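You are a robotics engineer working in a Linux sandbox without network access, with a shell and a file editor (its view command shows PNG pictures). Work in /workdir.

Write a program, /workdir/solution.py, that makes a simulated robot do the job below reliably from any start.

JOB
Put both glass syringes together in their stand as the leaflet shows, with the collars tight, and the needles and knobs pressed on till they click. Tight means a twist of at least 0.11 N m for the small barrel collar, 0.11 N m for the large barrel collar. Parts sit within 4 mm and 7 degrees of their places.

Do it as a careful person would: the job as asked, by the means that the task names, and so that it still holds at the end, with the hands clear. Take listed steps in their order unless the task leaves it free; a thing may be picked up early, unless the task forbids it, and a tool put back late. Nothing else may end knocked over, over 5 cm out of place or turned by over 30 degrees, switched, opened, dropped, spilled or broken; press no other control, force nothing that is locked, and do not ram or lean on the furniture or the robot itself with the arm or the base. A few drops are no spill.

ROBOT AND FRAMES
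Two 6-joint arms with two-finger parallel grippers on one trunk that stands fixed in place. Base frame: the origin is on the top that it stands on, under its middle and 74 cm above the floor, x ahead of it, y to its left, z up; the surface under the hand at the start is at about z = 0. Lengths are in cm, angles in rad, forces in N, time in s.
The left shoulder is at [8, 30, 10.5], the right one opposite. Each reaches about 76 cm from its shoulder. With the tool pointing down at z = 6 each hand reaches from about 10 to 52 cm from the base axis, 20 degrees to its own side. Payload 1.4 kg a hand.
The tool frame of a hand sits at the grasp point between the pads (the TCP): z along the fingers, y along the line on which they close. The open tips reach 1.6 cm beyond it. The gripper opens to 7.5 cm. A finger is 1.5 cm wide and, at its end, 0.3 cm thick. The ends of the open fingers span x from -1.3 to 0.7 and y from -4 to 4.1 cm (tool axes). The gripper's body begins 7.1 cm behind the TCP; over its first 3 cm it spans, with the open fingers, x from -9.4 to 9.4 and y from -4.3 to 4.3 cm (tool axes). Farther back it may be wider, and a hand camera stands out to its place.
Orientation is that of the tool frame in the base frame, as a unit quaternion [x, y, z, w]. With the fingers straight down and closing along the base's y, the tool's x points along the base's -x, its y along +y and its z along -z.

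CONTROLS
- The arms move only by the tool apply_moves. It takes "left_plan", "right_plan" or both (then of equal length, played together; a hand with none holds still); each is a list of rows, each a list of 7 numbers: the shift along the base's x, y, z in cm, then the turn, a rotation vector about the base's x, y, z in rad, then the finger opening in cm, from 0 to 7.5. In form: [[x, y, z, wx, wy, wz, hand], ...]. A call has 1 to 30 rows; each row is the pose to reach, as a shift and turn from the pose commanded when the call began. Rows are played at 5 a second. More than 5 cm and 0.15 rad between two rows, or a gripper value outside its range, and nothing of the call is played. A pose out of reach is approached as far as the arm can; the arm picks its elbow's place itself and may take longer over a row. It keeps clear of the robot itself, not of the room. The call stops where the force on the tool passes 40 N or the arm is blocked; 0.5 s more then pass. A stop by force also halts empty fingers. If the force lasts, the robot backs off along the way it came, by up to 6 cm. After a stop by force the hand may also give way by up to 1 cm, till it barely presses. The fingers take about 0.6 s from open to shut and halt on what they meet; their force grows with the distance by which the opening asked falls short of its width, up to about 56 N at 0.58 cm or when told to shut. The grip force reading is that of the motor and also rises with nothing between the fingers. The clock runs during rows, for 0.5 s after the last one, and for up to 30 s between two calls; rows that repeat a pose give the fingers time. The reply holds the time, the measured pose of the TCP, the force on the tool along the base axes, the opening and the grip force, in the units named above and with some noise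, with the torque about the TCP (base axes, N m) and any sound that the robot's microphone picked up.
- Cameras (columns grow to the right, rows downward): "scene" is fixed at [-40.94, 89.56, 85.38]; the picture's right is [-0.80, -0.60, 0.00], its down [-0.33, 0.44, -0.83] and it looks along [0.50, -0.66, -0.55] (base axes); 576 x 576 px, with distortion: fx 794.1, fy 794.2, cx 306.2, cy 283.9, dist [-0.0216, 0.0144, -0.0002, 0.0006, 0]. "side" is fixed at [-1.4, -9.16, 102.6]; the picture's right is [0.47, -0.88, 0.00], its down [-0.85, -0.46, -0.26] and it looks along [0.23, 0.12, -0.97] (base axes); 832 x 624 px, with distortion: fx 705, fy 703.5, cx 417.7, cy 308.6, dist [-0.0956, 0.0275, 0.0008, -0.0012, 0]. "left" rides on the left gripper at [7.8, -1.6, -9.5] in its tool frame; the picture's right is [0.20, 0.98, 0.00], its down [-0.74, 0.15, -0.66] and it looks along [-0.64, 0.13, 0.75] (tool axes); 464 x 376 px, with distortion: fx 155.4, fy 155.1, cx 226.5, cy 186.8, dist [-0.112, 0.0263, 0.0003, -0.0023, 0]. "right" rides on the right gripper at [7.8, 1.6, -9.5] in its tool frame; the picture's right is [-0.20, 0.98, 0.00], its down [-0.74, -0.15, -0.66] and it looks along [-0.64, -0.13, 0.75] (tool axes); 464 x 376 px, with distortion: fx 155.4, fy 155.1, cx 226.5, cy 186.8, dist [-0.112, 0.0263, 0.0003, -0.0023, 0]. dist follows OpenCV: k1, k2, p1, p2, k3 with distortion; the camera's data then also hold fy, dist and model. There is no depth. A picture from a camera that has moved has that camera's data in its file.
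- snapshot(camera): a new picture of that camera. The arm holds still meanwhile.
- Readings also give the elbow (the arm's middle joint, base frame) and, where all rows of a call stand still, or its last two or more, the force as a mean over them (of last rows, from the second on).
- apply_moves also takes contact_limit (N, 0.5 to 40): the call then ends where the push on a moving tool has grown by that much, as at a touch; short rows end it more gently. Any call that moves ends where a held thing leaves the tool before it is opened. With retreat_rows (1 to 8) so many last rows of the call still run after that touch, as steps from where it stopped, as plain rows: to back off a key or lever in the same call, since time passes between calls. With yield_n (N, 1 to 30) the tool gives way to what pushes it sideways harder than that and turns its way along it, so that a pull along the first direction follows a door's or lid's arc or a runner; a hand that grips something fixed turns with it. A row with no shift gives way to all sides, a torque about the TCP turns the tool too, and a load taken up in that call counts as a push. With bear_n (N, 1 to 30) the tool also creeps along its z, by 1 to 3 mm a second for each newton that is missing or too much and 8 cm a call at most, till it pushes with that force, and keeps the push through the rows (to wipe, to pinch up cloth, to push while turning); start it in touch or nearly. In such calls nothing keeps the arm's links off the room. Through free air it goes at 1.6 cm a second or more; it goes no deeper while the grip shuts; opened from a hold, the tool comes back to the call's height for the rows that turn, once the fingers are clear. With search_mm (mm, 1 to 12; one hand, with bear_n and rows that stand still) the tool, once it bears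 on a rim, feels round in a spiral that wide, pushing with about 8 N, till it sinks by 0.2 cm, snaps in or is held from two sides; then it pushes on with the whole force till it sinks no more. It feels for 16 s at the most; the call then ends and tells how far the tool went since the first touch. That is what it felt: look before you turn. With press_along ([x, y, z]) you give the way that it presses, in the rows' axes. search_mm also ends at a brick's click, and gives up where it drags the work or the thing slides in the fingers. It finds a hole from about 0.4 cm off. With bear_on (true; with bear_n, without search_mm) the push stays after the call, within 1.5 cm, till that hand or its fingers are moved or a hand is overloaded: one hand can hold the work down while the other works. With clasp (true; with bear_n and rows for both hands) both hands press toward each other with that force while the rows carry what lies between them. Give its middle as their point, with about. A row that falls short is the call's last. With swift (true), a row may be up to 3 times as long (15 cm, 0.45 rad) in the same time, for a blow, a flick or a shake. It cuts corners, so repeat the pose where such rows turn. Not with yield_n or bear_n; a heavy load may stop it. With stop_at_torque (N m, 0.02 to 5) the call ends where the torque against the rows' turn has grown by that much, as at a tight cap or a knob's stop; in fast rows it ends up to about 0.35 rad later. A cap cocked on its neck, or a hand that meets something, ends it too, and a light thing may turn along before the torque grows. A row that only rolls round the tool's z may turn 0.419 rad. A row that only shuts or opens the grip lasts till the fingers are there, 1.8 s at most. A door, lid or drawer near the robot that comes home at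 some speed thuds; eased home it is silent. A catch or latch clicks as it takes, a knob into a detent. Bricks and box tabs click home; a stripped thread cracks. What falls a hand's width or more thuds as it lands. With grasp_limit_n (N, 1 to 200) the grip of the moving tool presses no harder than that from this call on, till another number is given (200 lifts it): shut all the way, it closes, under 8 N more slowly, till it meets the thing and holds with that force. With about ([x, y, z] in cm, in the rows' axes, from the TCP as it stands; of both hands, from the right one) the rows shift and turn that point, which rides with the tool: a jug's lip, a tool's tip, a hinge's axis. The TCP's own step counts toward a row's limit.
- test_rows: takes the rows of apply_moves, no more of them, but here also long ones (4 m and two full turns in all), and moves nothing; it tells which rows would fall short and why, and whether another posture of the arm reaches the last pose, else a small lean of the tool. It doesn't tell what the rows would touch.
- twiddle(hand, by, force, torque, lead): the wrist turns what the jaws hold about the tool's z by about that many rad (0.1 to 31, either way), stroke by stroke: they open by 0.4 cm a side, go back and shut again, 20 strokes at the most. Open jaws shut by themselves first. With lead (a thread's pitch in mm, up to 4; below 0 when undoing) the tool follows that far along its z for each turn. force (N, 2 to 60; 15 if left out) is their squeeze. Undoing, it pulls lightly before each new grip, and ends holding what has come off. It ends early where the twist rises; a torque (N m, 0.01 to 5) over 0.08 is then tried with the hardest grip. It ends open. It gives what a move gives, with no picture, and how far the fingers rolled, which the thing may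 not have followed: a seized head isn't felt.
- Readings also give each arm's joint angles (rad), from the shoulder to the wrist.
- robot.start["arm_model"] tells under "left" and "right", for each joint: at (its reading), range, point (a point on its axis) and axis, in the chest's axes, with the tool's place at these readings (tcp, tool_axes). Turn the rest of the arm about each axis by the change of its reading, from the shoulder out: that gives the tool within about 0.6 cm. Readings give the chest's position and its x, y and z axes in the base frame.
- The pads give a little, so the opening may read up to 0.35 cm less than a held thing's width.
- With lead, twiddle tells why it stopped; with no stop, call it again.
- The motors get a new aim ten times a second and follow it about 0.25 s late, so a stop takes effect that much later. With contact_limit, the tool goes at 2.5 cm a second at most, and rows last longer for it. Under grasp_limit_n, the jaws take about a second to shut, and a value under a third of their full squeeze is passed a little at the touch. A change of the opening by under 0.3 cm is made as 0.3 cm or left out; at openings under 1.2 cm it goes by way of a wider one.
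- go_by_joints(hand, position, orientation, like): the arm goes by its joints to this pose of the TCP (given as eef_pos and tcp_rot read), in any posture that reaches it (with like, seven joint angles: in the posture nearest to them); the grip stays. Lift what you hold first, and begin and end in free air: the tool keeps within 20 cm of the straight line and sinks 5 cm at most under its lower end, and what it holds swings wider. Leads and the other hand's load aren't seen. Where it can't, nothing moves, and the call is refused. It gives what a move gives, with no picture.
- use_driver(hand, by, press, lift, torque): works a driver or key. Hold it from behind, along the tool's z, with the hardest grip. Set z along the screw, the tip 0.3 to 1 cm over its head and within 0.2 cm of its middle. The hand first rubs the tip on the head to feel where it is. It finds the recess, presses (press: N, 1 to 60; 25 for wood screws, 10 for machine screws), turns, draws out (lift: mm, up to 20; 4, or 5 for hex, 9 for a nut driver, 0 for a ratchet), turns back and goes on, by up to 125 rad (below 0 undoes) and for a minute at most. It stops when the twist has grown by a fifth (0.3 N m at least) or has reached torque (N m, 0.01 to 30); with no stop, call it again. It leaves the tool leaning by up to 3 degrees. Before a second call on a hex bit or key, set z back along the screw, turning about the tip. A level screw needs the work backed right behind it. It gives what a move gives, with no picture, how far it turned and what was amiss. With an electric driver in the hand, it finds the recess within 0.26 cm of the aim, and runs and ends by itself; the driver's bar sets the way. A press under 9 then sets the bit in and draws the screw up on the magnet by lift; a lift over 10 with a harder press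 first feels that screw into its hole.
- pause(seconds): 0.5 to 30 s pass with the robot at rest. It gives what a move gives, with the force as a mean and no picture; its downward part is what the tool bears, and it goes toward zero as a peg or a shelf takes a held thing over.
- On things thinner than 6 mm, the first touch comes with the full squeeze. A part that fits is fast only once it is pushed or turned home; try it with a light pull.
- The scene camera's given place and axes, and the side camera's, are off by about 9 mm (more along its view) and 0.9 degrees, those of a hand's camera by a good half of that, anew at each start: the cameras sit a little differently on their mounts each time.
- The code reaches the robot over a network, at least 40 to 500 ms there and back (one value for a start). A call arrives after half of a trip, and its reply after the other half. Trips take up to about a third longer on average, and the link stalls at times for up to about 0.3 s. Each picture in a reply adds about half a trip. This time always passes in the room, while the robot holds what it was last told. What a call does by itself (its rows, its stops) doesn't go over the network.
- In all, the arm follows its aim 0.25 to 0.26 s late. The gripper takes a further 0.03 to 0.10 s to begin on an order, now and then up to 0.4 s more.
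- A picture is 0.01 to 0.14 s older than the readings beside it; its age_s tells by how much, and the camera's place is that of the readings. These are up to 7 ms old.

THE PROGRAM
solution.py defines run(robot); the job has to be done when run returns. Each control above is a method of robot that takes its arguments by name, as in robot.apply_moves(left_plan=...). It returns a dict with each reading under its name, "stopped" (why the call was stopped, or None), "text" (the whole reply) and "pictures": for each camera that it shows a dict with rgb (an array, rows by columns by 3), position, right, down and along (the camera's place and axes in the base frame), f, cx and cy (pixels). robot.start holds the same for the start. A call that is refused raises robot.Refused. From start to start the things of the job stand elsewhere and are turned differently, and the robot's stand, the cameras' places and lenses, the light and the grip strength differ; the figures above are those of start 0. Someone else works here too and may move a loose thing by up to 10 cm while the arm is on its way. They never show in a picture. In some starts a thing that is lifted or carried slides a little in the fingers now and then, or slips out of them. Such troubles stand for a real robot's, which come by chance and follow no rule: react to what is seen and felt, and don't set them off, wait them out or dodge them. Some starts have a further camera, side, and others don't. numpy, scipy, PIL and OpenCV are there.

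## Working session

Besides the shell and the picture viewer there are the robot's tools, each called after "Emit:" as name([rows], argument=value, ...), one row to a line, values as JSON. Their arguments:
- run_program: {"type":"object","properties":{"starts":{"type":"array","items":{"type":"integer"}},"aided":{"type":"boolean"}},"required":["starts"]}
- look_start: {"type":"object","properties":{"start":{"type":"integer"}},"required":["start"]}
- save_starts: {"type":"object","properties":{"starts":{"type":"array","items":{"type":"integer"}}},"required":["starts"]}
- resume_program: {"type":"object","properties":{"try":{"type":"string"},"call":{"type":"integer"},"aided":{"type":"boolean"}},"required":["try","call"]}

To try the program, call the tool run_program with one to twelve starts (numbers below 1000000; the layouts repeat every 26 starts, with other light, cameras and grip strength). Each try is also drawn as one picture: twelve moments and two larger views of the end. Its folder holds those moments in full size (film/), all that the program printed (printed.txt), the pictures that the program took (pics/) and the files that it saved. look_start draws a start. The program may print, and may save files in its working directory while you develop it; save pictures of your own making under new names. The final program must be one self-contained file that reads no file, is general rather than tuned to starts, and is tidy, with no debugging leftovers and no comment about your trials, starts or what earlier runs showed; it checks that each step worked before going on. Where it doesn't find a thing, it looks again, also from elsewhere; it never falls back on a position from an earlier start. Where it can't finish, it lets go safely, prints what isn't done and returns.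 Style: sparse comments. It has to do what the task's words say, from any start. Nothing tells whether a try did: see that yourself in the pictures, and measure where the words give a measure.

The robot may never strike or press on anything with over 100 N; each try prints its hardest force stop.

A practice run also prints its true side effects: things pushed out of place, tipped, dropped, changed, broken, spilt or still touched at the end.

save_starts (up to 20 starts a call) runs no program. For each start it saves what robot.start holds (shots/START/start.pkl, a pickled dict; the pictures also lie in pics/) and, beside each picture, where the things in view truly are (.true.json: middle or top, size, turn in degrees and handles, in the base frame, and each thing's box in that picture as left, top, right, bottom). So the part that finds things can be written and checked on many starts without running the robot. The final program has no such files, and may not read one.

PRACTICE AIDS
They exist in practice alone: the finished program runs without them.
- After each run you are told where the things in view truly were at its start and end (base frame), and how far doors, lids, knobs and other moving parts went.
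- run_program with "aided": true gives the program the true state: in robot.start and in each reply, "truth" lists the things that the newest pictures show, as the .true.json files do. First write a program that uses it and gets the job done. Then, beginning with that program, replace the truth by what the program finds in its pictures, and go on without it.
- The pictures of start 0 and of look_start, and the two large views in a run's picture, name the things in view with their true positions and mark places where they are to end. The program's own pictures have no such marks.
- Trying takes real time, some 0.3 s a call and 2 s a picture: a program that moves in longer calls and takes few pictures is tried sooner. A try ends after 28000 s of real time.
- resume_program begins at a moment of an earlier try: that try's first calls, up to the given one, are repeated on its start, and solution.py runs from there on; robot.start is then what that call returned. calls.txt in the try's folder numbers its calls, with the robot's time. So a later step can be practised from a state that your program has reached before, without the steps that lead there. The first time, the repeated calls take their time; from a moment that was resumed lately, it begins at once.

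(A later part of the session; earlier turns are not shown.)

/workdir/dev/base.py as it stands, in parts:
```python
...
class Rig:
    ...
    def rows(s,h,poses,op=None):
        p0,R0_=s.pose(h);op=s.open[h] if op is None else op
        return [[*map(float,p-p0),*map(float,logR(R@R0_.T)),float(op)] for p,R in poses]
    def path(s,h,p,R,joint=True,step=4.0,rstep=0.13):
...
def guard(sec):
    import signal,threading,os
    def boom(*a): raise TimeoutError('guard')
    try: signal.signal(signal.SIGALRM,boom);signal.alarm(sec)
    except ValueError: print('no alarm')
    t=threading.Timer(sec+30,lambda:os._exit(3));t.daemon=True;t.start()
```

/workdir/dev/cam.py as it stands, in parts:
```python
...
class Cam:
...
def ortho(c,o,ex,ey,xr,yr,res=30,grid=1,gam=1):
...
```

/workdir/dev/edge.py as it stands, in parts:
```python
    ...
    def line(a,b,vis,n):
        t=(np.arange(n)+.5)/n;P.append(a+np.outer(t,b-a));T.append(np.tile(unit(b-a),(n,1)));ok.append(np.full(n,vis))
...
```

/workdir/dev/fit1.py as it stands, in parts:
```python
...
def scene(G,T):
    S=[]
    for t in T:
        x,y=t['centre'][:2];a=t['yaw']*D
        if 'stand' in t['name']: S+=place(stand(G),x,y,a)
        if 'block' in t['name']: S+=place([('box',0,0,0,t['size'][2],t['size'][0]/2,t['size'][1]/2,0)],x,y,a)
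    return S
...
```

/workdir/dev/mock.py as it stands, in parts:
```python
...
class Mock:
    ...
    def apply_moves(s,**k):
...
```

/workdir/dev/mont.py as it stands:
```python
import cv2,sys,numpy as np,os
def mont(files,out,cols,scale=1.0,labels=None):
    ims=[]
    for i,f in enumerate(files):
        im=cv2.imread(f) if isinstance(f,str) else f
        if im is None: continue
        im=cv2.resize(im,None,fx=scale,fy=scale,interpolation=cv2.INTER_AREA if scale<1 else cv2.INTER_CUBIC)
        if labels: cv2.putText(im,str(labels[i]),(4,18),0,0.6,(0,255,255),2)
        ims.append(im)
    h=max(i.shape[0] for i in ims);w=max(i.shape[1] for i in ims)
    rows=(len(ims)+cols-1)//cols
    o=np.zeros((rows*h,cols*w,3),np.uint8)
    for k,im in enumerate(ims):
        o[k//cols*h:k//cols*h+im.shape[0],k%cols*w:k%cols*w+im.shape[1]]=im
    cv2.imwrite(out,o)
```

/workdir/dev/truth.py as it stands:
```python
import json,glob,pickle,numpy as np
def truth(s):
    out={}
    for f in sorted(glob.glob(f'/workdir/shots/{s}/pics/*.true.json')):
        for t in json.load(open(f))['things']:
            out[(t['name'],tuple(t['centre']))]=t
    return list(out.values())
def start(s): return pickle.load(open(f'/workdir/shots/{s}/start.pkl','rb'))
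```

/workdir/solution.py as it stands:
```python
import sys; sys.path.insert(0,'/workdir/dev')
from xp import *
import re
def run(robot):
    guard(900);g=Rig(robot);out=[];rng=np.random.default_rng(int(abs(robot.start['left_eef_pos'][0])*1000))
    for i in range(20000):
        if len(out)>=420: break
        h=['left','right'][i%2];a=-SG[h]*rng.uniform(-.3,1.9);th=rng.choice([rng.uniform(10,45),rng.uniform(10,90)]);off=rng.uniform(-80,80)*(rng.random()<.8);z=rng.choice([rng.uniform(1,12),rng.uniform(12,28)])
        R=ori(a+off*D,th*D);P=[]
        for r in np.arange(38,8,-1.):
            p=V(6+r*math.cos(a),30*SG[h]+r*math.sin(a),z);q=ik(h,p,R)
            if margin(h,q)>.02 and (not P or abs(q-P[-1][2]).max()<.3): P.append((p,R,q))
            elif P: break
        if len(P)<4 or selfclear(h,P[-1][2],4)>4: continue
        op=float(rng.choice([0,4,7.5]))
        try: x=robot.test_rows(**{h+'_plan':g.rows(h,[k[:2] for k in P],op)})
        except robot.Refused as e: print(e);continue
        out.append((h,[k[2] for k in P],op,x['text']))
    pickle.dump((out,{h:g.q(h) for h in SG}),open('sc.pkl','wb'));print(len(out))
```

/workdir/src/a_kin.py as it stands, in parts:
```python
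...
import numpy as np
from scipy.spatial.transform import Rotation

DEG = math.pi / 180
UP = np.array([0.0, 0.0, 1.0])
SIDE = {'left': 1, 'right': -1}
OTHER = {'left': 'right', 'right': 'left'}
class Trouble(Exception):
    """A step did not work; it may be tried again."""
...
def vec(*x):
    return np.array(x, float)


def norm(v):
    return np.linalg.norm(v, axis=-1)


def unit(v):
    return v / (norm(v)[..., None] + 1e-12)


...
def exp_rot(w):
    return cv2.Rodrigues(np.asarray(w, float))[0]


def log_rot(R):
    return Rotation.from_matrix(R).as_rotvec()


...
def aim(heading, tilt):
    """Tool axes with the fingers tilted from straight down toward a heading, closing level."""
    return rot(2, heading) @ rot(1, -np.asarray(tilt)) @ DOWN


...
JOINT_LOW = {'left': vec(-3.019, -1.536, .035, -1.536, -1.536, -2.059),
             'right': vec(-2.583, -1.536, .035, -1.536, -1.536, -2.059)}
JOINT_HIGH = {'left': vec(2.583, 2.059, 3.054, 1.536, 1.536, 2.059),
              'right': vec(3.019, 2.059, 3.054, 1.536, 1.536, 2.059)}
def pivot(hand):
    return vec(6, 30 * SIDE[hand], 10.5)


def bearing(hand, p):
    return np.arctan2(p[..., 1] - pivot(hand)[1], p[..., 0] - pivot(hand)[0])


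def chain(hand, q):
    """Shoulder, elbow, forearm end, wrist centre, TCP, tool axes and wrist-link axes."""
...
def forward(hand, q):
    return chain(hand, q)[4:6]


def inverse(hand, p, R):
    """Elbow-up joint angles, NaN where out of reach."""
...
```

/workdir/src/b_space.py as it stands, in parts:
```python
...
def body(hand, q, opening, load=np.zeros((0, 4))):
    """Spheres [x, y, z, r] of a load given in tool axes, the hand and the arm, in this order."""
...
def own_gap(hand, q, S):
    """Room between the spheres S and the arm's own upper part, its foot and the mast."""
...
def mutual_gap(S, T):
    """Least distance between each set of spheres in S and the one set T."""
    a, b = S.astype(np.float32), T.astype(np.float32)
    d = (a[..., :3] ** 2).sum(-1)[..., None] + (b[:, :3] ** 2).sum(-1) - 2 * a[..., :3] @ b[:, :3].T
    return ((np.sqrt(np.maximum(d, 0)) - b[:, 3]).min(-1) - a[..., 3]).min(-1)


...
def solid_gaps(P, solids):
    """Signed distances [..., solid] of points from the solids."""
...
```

View /workdir/v/a.png

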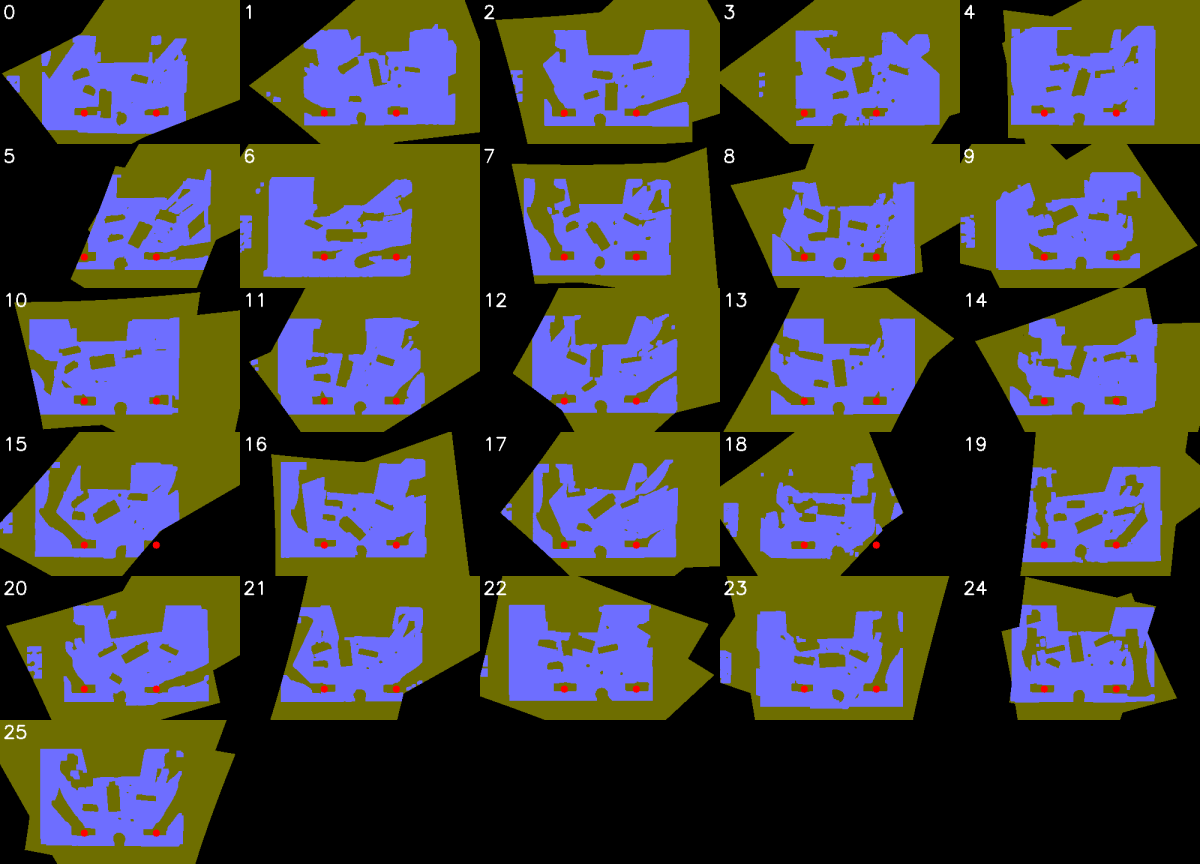

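```bash
cd /workdir && python3 - <<'EOF'
import sys;sys.path.insert(0,'/workdir/dev')
from truth import *
from cam import *
from mont import mont
ims=[]
for n,k,y0,x1 in((4,'scene',-63,75),(22,'scene',-44,75),(6,'scene',-43.5,70),(1,'scene',-80.5,76)):
    c=Cam(start(n)['pictures'][k]);print(n,c.p)
    im=ortho(c,np.array([0,0,-74.]),np.array([1.,0,0]),np.array([0,1.,0]),(-100,0),(y0-60,y0+40),res=5,grid=10,gam=.8);ims.append(im)
    cv2.line(im,(0,200),(500,200),(0,0,255),1)
mont(ims,'/workdir/v/a.png',2,1)
EOF
```

```text
4 [  1.52 109.8  125.89]
22 [62.42 51.88 88.96]
6 [20.77 81.79 60.34]
1 [ 1.97 39.54 89.18]
```

View /workdir/v/a.png

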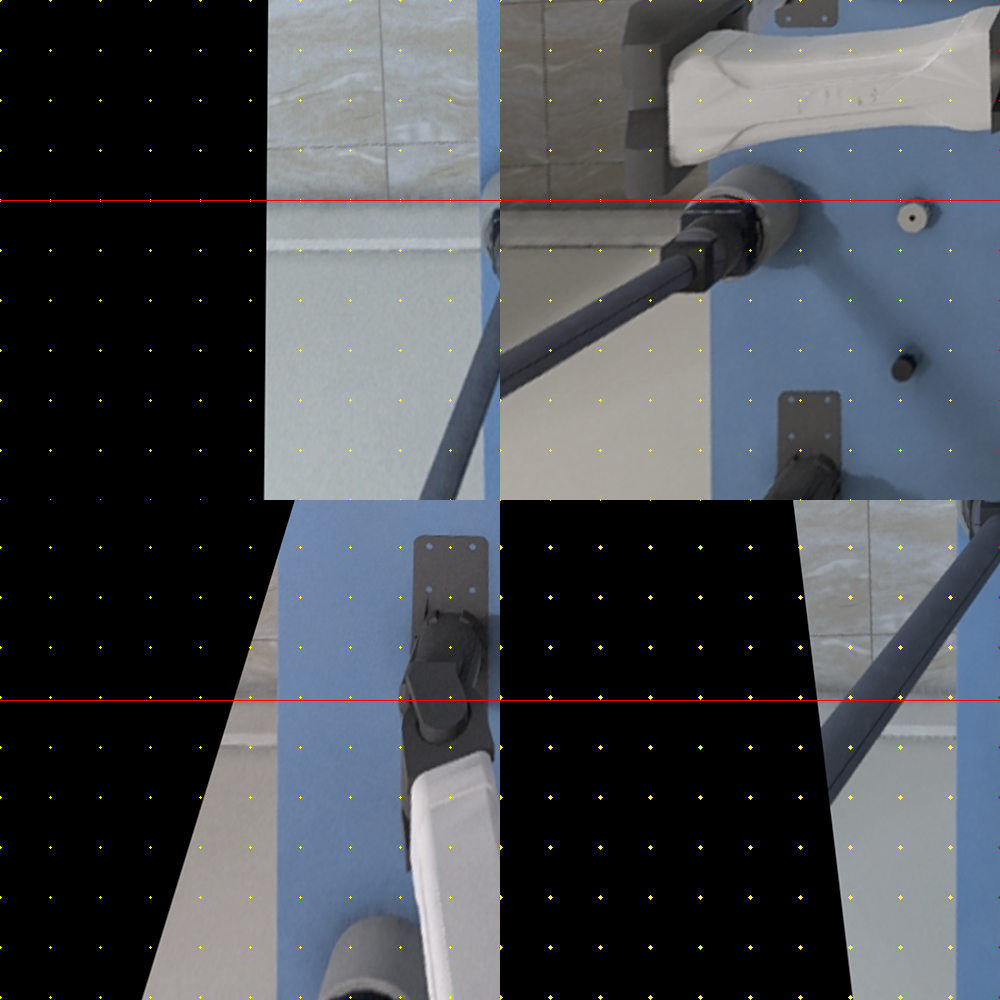

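```bash
cd /workdir && cat > src/c_arm.py <<'EOF'


# ---------------------------------------------------------------- what is believed, and the arms

class Belief:
    """Joint Gaussian over the arms' errors and the places of the things."""

    def __init__(self):
        self.x, self.P = np.zeros(0), np.zeros((0, 0))

    def add(self, mean, spread):
        where = slice(len(self.x), len(self.x) + len(mean))
        self.x, self.P = np.r_[self.x, mean], np.pad(self.P, (0, len(mean)))
        self.reset(where, mean, spread)
        return where

    def reset(self, where, mean, spread):
        self.x[where] = mean
        self.P[where, :] = self.P[:, where] = 0
        self.loosen(where, spread)

    def loosen(self, where, spread):
        self.P[where, where] += np.diag(np.square(spread))


# Joint offsets (6), foot shift (3) and tilt (2), flex per N m (4), first joint's play, camera shift (3) and turn (3).
ERROR_MEAN = np.r_[np.zeros(11), vec(.05, .05, .27, .65, -.11) * DEG, np.zeros(6)]
ERROR_SPREAD = np.r_[vec(.8, .7, .7, 2.5, 2, 2.5) * DEG, .9, .5, .5, vec(.4, 1.2, .02, .05, .08, .25, .03) * DEG,
                     .7, .7, .7, vec(.5, .5, .5) * DEG]
JOINT_STIFFNESS = vec(80, 80, 80, 14, 12, 12)
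NO_LOAD = np.zeros((0, 4))


def joint_lines(hand, q):
    """Axis and a point of each joint, [..., 6, 3]."""
    shoulder, elbow, fore, wrist, _, R, link = chain(hand, q)
    side = link[..., 1]
    return (np.stack([0 * side + UP, side, side, side, link[..., 0], -R[..., 2]], -2),
            np.stack([0 * side + pivot(hand), shoulder, elbow, fore, wrist, wrist], -2))


def joint_torques(hand, q, point, force):
    axes, origins = joint_lines(hand, q)
    return (np.cross(point[..., None, :] - origins, force) * axes).sum(-1) / 100


def weight_torques(hand, q):
    """Of joints 2 to 5."""
    shoulder, elbow, fore, wrist, _, R, _ = chain(hand, q)
    axes, origins = joint_lines(hand, q)
    masses = vec(1.2, 1.0, .45, 1.0) * .0981
    centres = np.stack([(shoulder + elbow) / 2, (elbow + fore) / 2, (fore + wrist) / 2, wrist + R @ vec(.3, 0, 6.2)], -2)
    beyond = np.triu(np.ones((4, 4))) * masses
    lever = beyond @ centres - beyond.sum(1)[:, None] * origins[..., 1:5, :]
    return (np.cross(lever, -UP) * axes[..., 1:5, :]).sum(-1)


class Arm:
    """Motor angles are what the robot reads; link angles are where the arm truly is."""

    def __init__(self, hand, belief, start):
        self.hand, self.belief = hand, belief
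        self.where = belief.add(ERROR_MEAN, ERROR_SPREAD)
        self.motors, self.play = None, 0.0
        self.opening, self.load, self.grasp = 7.5, NO_LOAD, None
        self.push = np.zeros(6)
        self.read(start)
        picture = start['pictures'][hand]
        p, R = forward(hand, self.motors)
        self.lens_place, self.lens_axes = (picture['position'] - p) @ R, R.T @ picture_axes(picture)

    def read(self, reply):
        j, s = reply[self.hand + '_joint angles'], SIDE[self.hand]
        rough = vec(-s * j[0], j[1], j[3], j[4], s * (j[5] - math.pi / 2), s * j[6])
        fine = inverse(self.hand, vec(*reply[self.hand + '_eef_pos']), forward(self.hand, rough)[1])
        q = fine if np.all(abs(fine - rough) < .02) else rough
        if self.motors is not None:
            self.play = self.play_at(q[0])
        self.motors = q
        self.width = reply[self.hand + '_opening']
        self.force = vec(*reply[self.hand + '_ft_force'])
        self.torque = vec(*reply[self.hand + '_wrist_torque'])

    def play_at(self, turn):
        return float(np.clip(self.play + (turn - self.motors[0]) / (.11 * DEG), -1, 1))

    @property
    def error(self):
        return self.belief.x[self.where]

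    def footing(self):
        T, foot = exp_rot(np.r_[self.error[9:11], 0]), pivot(self.hand) * [1, 1, 0]
        return T, foot - T @ foot + self.error[6:9]

    def slack(self, links, play):
        """Link angles less motor angles."""
        d = np.zeros(np.shape(links)) + self.error[:6]
        d[..., 0] += self.error[15] * play
        d[..., 1:5] += self.error[11:15] * weight_torques(self.hand, links)
        return d

    def to_links(self, motors, play):
        return motors + self.slack(motors + self.error[:6], play)

    def to_motors(self, links, play=0.0):
        return links - self.slack(links, play)

    @property
    def links(self):
        return self.to_links(self.motors, self.play)

    def pose(self, links=None):
        T, t = self.footing()
        p, R = forward(self.hand, self.links if links is None else links)
        return p @ T.T + t, T @ R

    def reach(self, p, R):
        T, t = self.footing()
        return inverse(self.hand, (p - t) @ T, T.T @ R)

    def leeway(self, links):
        """Angle left to the nearest joint limit."""
        q = self.to_motors(links)
        return np.nan_to_num(np.minimum(q - JOINT_LOW[self.hand], JOINT_HIGH[self.hand] - q).min(-1), nan=-9)

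    def spheres(self, links=None, opening=None, load=None):
        S = body(self.hand, self.links if links is None else links, self.opening if opening is None else opening,
                 self.load if load is None else load)
        T, t = self.footing()
        S[..., :3] = S[..., :3] @ T.T + t
        return S

    def motors_of(self, picture):
        R = picture_axes(picture) @ self.lens_axes.T
        q = inverse(self.hand, picture['position'] - R @ self.lens_place, R)
        return q if np.all(abs(q - self.motors) < .05) else self.motors

    def lens(self, links):
        """True place and axes of the hand's camera."""
        p, R = self.pose(links)
        return p + R @ (self.lens_place + self.error[16:19]), R @ exp_rot(self.error[19:22]) @ self.lens_axes

    def lens_jacobian(self, links, play):
        """Shift and turn of the camera for each error term."""
        axes, origins = joint_lines(self.hand, links)
        eye, R = self.lens(links)[0], self.pose(links)[1]
        J = np.zeros((6, 22))
        J[:3, :6], J[3:, :6] = np.cross(axes, eye - origins).T, axes.T
        J[:3, 6:9] = np.eye(3)
        J[:3, 9:11], J[3:5, 9:11] = np.cross(np.eye(3)[:2], eye - pivot(self.hand) * [1, 1, 0]).T, np.eye(2)
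        J[:, 11:15] = J[:, 1:5] * weight_torques(self.hand, links)
        J[:, 15] = J[:, 0] * play
        J[:3, 16:19] = J[3:, 19:22] = R
        return J


def picture_axes(picture):
    u, _, v = np.linalg.svd(np.array([picture['right'], picture['down'], picture['along']], float).T)
    return u @ v


# ---------------------------------------------------------------- free space and paths

JOINT_COST = vec(36, 34, 30, 24, 20, 14)


class Space:
    """Room for one arm among named solids. Fingertips and load may touch the soft ones."""

    def __init__(self, arm, solids, other=None, soft=()):
        self.arm, self.other, self.soft = arm, other, soft
        self.solids = np.vstack(list(solids.values()))
        self.is_soft = np.concatenate([[name in soft] * len(s) for name, s in solids.items()]).astype(bool)

    def gap(self, links, opening=None, load=None, leeway=.03):
        arm = self.arm
        load = arm.load if load is None else load
        out = np.full(links.shape[:-1], -9.0)
        ok = arm.leeway(links) > leeway
        if not ok.any():
            return out
        S = arm.spheres(links[ok], opening, load)
        tips = np.r_[np.ones(len(load), bool), TIPS, np.zeros(N_HAND + N_ARM - len(TIPS), bool)]
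        G = solid_gaps(S[..., :3], self.solids)
        G[:, tips[:, None] & self.is_soft] = 99
        gap = np.minimum((G.min(-1) - S[..., 3]).min(-1), 2 * own_gap(arm.hand, links[ok], S) - 1)
        if self.other is not None:
            gap = np.minimum(gap, mutual_gap(S, self.other) - 1)
        out[ok] = gap
        return out

    def route(self, start, goal, vias, room):
        """Shortest chain of straight joint moves, or None. Less room is accepted near tight ends."""
        ends = np.array([start, goal])
        tight, tips = self.gap(ends, leeway=-.2), self.arm.pose(ends)[0]

        def clear(a, b):
            links = a + np.linspace(0, 1, 2 + int(abs((b - a) * JOINT_COST).max() / 1.2))[:, None] * (b - a)
            away = norm(self.arm.pose(links)[0][:, None] - tips)
            need = np.minimum((tight + .2 * np.maximum(away - 1.5, 0)).min(-1) - .3, room)
            return np.all(self.gap(links, leeway=min(.02, self.arm.leeway(start) - .01)) > need)

        if clear(start, goal):
            return [start, goal]
        nodes = np.vstack([ends, vias[self.gap(vias) > np.minimum(room, tight.min() + .5)]])
        cost = norm((nodes[:, None] - nodes) * JOINT_COST) + 4
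        cost[0, 1] = cost[1, 0] = 0
        checked = set()
        for _ in range(700):
            before = dijkstra(cost, indices=1, return_predecessors=True)[1]
            if before[0] < 0:
                break
            way = [0]
            while way[-1] != 1:
                way.append(before[way[-1]])
            for a, b in zip(way, way[1:]):
                if (a, b) not in checked and not clear(nodes[a], nodes[b]):
                    cost[a, b] = cost[b, a] = 0
                    break
                checked.add((a, b))
            else:
                return [nodes[i] for i in way]
        return None
EOF
sed -i 's/^from scipy.spatial.transform import Rotation/from scipy.sparse.csgraph import dijkstra\nfrom scipy.spatial.transform import Rotation/' src/a_kin.py
cat > src/f_rig.py <<'EOF'


# ---------------------------------------------------------------- moving and looking

class Dropped(Trouble):
    """The held part left the fingers."""


def row_between(a, b):
    return np.r_[b[0] - a[0], log_rot(b[1] @ a[1].T)]


class Rig:
    def __init__(self, robot):
        self.robot, self.belief = robot, Belief()
        self.arms = {hand: Arm(hand, self.belief, robot.start) for hand in SIDE}
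        self.scene = Scene(self.belief, min(self.arms['right'].pose()[0][1] - 9, -42))
        self.sounds = []
        self.random = np.random.default_rng(0)

    def play(self, arm, rows, **options):
        """Plays rows of shift and turn; returns why they were stopped, if they were."""
        before = forward(arm.hand, arm.motors)
        plan = [[*map(float, row), float(arm.opening)] for row in rows]
        try:
            reply = self.robot.apply_moves(**{arm.hand + '_plan': plan}, **options)
        except self.robot.Refused as refusal:
            raise Trouble('a move was refused: %s' % refusal)
        for each in self.arms.values():
            each.read(reply)
        if reply.get('heard'):
            self.sounds.append(str(reply['heard']))
        stopped = reply.get('stopped')
        arm.push = np.zeros(6) if stopped else arm.push + rows[-1] - row_between(before, forward(arm.hand, arm.motors))
        if stopped and 'left the tool' in stopped:
            raise Dropped('the part left the fingers')
        return stopped

    def grip(self, arm, opening, force=200):
        arm.opening = opening
        self.play(arm, np.zeros((1, 6)), grasp_limit_n=force)

    def follow(self, arm, links, pace, **options):
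        """Goes through link angles from where the arm is, by at most pace cm a row."""
        motors = arm.to_motors(links)
        motors[-1] = arm.to_motors(links[-1], arm.play_at(motors[-1, 0]))
        motors = np.vstack([arm.motors, motors])
        p, R = forward(arm.hand, motors)
        turn = np.maximum(norm(log_rot(R[1:] @ np.swapaxes(R[:-1], 1, 2))), .8 * abs(np.diff(motors, axis=0)).max(1))
        s = np.r_[0, np.cumsum(np.maximum(norm(np.diff(p, axis=0)) / pace, turn / min(.125, .06 * pace)) + 1e-6)]
        n = math.ceil(s[-1]) + (s[-1] > 2)
        steps = np.minimum(1, .5 * np.minimum(np.arange(n) + 1, n - np.arange(n)))
        marks = np.cumsum(steps) / steps.sum() * s[-1]
        p, R = forward(arm.hand, np.array([np.interp(marks, s, angle) for angle in motors.T]).T)
        poses = list(zip(p, R)) + [(p[-1], R[-1])]
        origin = forward(arm.hand, arm.motors)
        for i in range(0, len(poses), 30):
            chunk = poses[i:i + 30]
            stopped = self.play(arm, [row_between(origin, pose) for pose in chunk], **options)
            if stopped:
                return stopped
            origin = chunk[-1]
        return None

    def line(self, arm, p, R=None, pace=1.5, within=None):
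        """Straight move through free air, repeated until the TCP is within so many cm."""
        R = arm.pose()[1] if R is None else R
        for _ in range(7 if within else 1):
            p0, R0 = arm.pose()
            t = np.linspace(0, 1, 2 + int(norm(p - p0) + 20 * norm(log_rot(R @ R0.T))))[1:, None]
            links = arm.reach(p0 + t * (p - p0), Rotation.from_rotvec(t * log_rot(R @ R0.T)).as_matrix() @ R0)
            if arm.leeway(links).min() < -.03:
                raise Trouble('a straight move is out of reach')
            stopped = self.follow(arm, links, pace)
            if stopped:
                raise Trouble(stopped)
            if within and norm(arm.pose()[0] - p) < within:
                break
        if norm(arm.pose()[0] - p) > 1.2:
            raise Trouble('the %s hand fell short' % arm.hand)

    def space(self, arm, soft=(), without=(), alone=False):
        other = None if alone else self.arms[OTHER[arm.hand]].spheres()
        return Space(arm, self.scene.solids(without), other, soft)

    def vias(self, arm, ends, n):
        p, R = arm.pose(np.array(ends))
        near = [arm.reach(p + rise * UP - back * R[..., 2] * [1, 1, 0], R) for rise in (0, 3, 7, 12) for back in (0, 6, 14)][1:]
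        u = self.random.uniform
        turn, r = -SIDE[arm.hand] * u(-.6, 1.7, n), u(18, 46, n)
        high = pivot(arm.hand) + np.c_[r * np.cos(turn), r * np.sin(turn), u(8, 28, n)]
        return np.vstack(near + [arm.reach(high, aim(turn + u(-.7, .7, n), u(.3, 1.3, n)))])

    def travel(self, arm, goal, room=2.5):
        """Planned move to the link angles goal."""
        space, start = self.space(arm), arm.links
        for n, share in ((90, 1), (260, .6)):
            way = space.route(start, goal, self.vias(arm, (start, goal), n), room * share)
            if way:
                break
        else:
            raise Trouble('no clear way for the %s hand' % arm.hand)
        links = np.vstack([np.linspace(a, b, 3 + int(abs(b - a).max() / .03))[1:] for a, b in zip(way, way[1:])])
        stopped = self.follow(arm, links, 2.6 if len(arm.load) else 3.6)
        if stopped or norm(arm.pose()[0] - arm.pose(goal)[0]) > 2:
            raise Trouble('the %s hand was held up: %s' % (arm.hand, stopped))

    def park(self, arm):
        """Raises the hand over its own side of the table."""
        turn, r, z = np.array(list(itertools.product(SIDE[arm.hand] * vec(.6, .3, 0, -.2), (24, 29), (25, 29)))).T
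        links = arm.reach(pivot(arm.hand) * [1, 1, 0] + np.c_[r * np.cos(turn), r * np.sin(turn), z], aim(turn, 45 * DEG))
        best = links[np.argmax(np.minimum(self.space(arm).gap(links), 4) + SIDE[arm.hand] * turn - .01 * r)]
        if abs(best - arm.links).max() > .1:
            self.travel(arm, best)

    def viewpoints(self, arm, target, distance, used=(), tilts=(22, 32, 44, 58)):
        """Link angles that show the target from about this far, best first, unlike the used ones."""
        R = aim(bearing(arm.hand, target) + np.arange(-90, 91, 15)[:, None] * DEG, vec(*tilts) * DEG).reshape(-1, 3, 3)
        sight = unit(vec(-.36, .13 * SIDE[arm.hand], .92))
        links = np.vstack([arm.reach(target - R @ (arm.lens_place + k * distance * sight), R) for k in (1, 1.2)])
        gap = self.space(arm).gap(links, leeway=.08)
        score = np.minimum(gap, 4) - np.repeat([0, 1], len(R)) - abs(links[:, 4:]).sum(1) * .5
        score -= .01 * norm((links - arm.links) * JOINT_COST)
        for earlier in used:
            score += 3 * np.minimum(norm(links[:, 3:] - earlier[3:]), .9)
        keep = gap > 1.5
        return links[keep][np.argsort(-score[keep])]

    def snapshot(self, arm):
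        picture = self.robot.snapshot(camera=arm.hand)['pictures'][arm.hand]
        return View(picture, arm, self.arms[OTHER[arm.hand]])
EOF
cat > dev/survey1.py <<'EOF'
import sys,pickle,time; sys.path.insert(0,'/workdir/dev')
from base import guard
for f in('a_kin','b_space','c_arm','f_rig'): exec(open('/workdir/src/%s.py'%f).read())
class Scene:
    def __init__(s,b,wall): s.wall=wall
    def solids(s,without=()): return {'table':np.array([box(30,0,-20,0,200,200)]),'things':np.array([box(34,0,0,12,31,80)]),'walls':np.array([box(0,s.wall-50,0,200,200,50),box(103,0,0,200,50,200)])}
def View(picture,arm,other): return dict(picture=picture,hand=arm.hand,motors=arm.motors_of(picture),play=arm.play,width=arm.width,other=(other.motors,other.play,other.width))
def run(robot):
    guard(900);g=Rig(robot);out=[];t0=time.time()
    for h,arm in g.arms.items(): out.append(View(robot.start['pictures'][h],arm,g.arms[OTHER[h]]))
    for arm in g.arms.values():
        p,R=arm.pose();R=aim(math.atan2(R[1,0],R[0,0])+math.pi,35*DEG)
        g.line(arm,p+vec(0,0,22-p[2]),R,pace=3);g.park(arm)
    for h,arm in g.arms.items():
        used=[]
        for x,y in((28,36),(46,26),(42,2),(30,16),(28,-8),(16,12)):
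            V=g.viewpoints(arm,vec(x,y*SIDE[h],0),34,used[-2:])
            for v in V[:3]:
                try: g.travel(arm,v)
                except Trouble as e: print(h,x,y,e);continue
                used.append(v);out.append(g.snapshot(arm));break
            else: print(h,x,y,'none')
        g.park(arm)
    pickle.dump((robot.start,out),open('survey.pkl','wb'));print(len(out),'%.0f'%(time.time()-t0))
    if __name__=='sol':
        for o in out: print(o['hand'],(o['motors']/DEG).round(),forward(o['hand'],o['motors'])[0].round())
EOF
cp dev/survey1.py solution.py; timeout 100 python3 dev/mock.py solution.py 22 2 2>&1 | tail -34
```

```text
Traceback (most recent call last):
  File "/workdir/dev/mock.py", line 27, in <module>
    r=Mock(int(n));t=time.time();m.run(r);print('start',n,'calls',r.n,'rows',r.rows,'%.1fs'%(time.time()-t))
                                 ~~~~~^^^
  File "/workdir/solution.py", line 13, in run
    g.line(arm,p+vec(0,0,22-p[2]),R,pace=3);g.park(arm)
                                            ~~~~~~^^^^^
  File "<string>", line 114, in park
  File "<string>", line 102, in travel
sol.Trouble: no clear way for the left hand
```

```bash
cd /workdir && sed -i "s/'things':np.array(\[box(34,0,0,12,31,80)\])/'things':np.array([box(43,0,0,12,23,80),box(12,0,0,12,12,19)])/" dev/survey1.py && cp dev/survey1.py solution.py; timeout 100 python3 dev/mock.py solution.py 22 2 2>&1 | tail -34
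```

```text
left 28 36 none
left 16 12 none
right 28 36 none
right 16 12 none
10 0
left [-0. 26. 77. 79. -0.  0.] [40. 30. 11.]
right [ 0. 26. 74. 81.  0. -1.] [ 40. -30.  12.]
left [-12.  -8.  97.  68.   2.   6.] [33. 24. 19.]
left [-24.  14.  73.  80. -19. -57.] [38. 14. 19.]
left [-61. -19. 105.  82.  19.  59.] [18. 13. 19.]
left [-66.  -0.  90.  67.   2.   5.] [19.  1. 19.]
right [12. -8. 98. 67. -2. -6.] [ 34. -24.  19.]
right [24. 14. 74. 80. 19. 57.] [ 38. -14.  19.]
right [ 11. -29. 111.  83.  16.  47.] [ 22. -25.  19.]
right [66.  0. 90. 67. -2. -5.] [19. -1. 19.]
start 22 calls 14 rows 143 0.2s
Traceback (most recent call last):
  File "/workdir/dev/mock.py", line 27, in <module>
    r=Mock(int(n));t=time.time();m.run(r);print('start',n,'calls',r.n,'rows',r.rows,'%.1fs'%(time.time()-t))
                                 ~~~~~^^^
  File "/workdir/solution.py", line 13, in run
    g.line(arm,p+vec(0,0,22-p[2]),R,pace=3);g.park(arm)
    ~~~~~~^^^^^^^^^^^^^^^^^^^^^^^^^^^^^^^^^
  File "<string>", line 73, in line
sol.Trouble: a straight move is out of reach
```

```bash
cd /workdir && python3 - <<'EOF'
s=open('dev/survey1.py').read()
a=s.index("    for arm in g.arms.values():");b=s.index("    pickle.dump")
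s=s[:a]+'''    for arm in g.arms.values():
        g.follow(arm,arm.links-np.linspace(.1,1,10)[:,None]*vec(0,.45,0,0,0,0),3);g.park(arm)
    for h,arm in g.arms.items():
        for b,r,z,tilt,off in((0,27,23,36,-8),(14,37,24,38,35),(35,28,21,28,0),(68,34,21,27,22),(44,39,25,45,-35),(20,31,24,40,-30)):
            turn=-SIDE[h]*b*DEG;v=arm.reach(pivot(h)*[1,1,0]+vec(r*math.cos(turn),r*math.sin(turn),z),aim(turn-SIDE[h]*off*DEG,tilt*DEG))
            gap=g.space(arm).gap(v[None])[0]
            if gap<1: print(h,b,gap,(v/DEG).round());continue
            g.travel(arm,v);out.append(g.snapshot(arm))
        g.park(arm)
'''+s[b:]
open('dev/survey1.py','w').write(s)
EOF
cp dev/survey1.py solution.py; timeout 100 python3 dev/mock.py solution.py 22 2 2>&1 | tail -34
```

```text
14 0
left [-0. 26. 77. 79. -0.  0.] [40. 30. 11.]
right [ 0. 26. 74. 81.  0. -1.] [ 40. -30.  12.]
left [ -2. -19. 100.  63.   6.   8.] [33. 30. 23.]
left [ -7.   5.  76.  68. -24. -35.] [42. 21. 24.]
left [-35. -12.  97.  66.  -0.  -0.] [29. 14. 21.]
left [-66.   3.  82.  69. -11. -22.] [19. -2. 21.]
left [-53.   5.  77.  61.  29.  34.] [34.  3. 25.]
left [-28. -10.  92.  64.  24.  31.] [35. 19. 24.]
right [  2. -19. 100.  63.  -6.  -8.] [ 33. -30.  23.]
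right [ 7.  5. 76. 68. 24. 35.] [ 42. -21.  24.]
right [ 35. -12.  97.  66.  -0.  -0.] [ 29. -14.  21.]
right [66.  3. 82. 69. 11. 22.] [19.  2. 21.]
right [ 53.   5.  77.  61. -29. -34.] [34. -3. 25.]
right [ 28. -10.  92.  64. -24. -31.] [ 35. -19.  24.]
start 22 calls 18 rows 152 0.2s
14 0
left [-0. 26. 77. 78. -0.  1.] [40. 30. 11.]
right [-62.  21.  81.  77.  -0.  62.] [ 19. -63.  12.]
left [ -2. -19. 100.  63.   6.   8.] [33. 30. 23.]
left [ -7.   5.  76.  68. -24. -35.] [42. 21. 24.]
left [-35. -12.  97.  66.  -0.   0.] [29. 14. 21.]
left [-66.   3.  82.  69. -11. -22.] [19. -2. 21.]
left [-53.   5.  77.  61.  29.  34.] [34.  3. 25.]
left [-28. -10.  92.  64.  24.  31.] [35. 19. 24.]
right [  2. -19. 100.  63.  -6.  -8.] [ 33. -30.  23.]
right [ 7.  5. 76. 68. 24. 35.] [ 42. -21.  24.]
right [ 35. -12.  97.  66.   0.  -0.] [ 29. -14.  21.]
right [66.  3. 82. 69. 11. 22.] [19.  2. 21.]
right [ 53.   5.  77.  61. -29. -34.] [34. -3. 25.]
right [ 28. -10.  92.  64. -24. -31.] [ 35. -19.  24.]
start 2 calls 18 rows 163 0.2s
```

```bash
cd /workdir && python3 - <<'EOF'
s=open('dev/survey1.py').read()
s=s.replace("    if __name__=='sol':\n        for o in out: print(o['hand'],(o['motors']/DEG).round(),forward(o['hand'],o['motors'])[0].round())\n","")
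open('dev/survey1.py','w').write(s)
EOF
cp dev/survey1.py solution.py; tail -3 solution.py
```

```text
            g.travel(arm,v);out.append(g.snapshot(arm))
        g.park(arm)
    pickle.dump((robot.start,out),open('survey.pkl','wb'));print(len(out),'%.0f'%(time.time()-t0))
```

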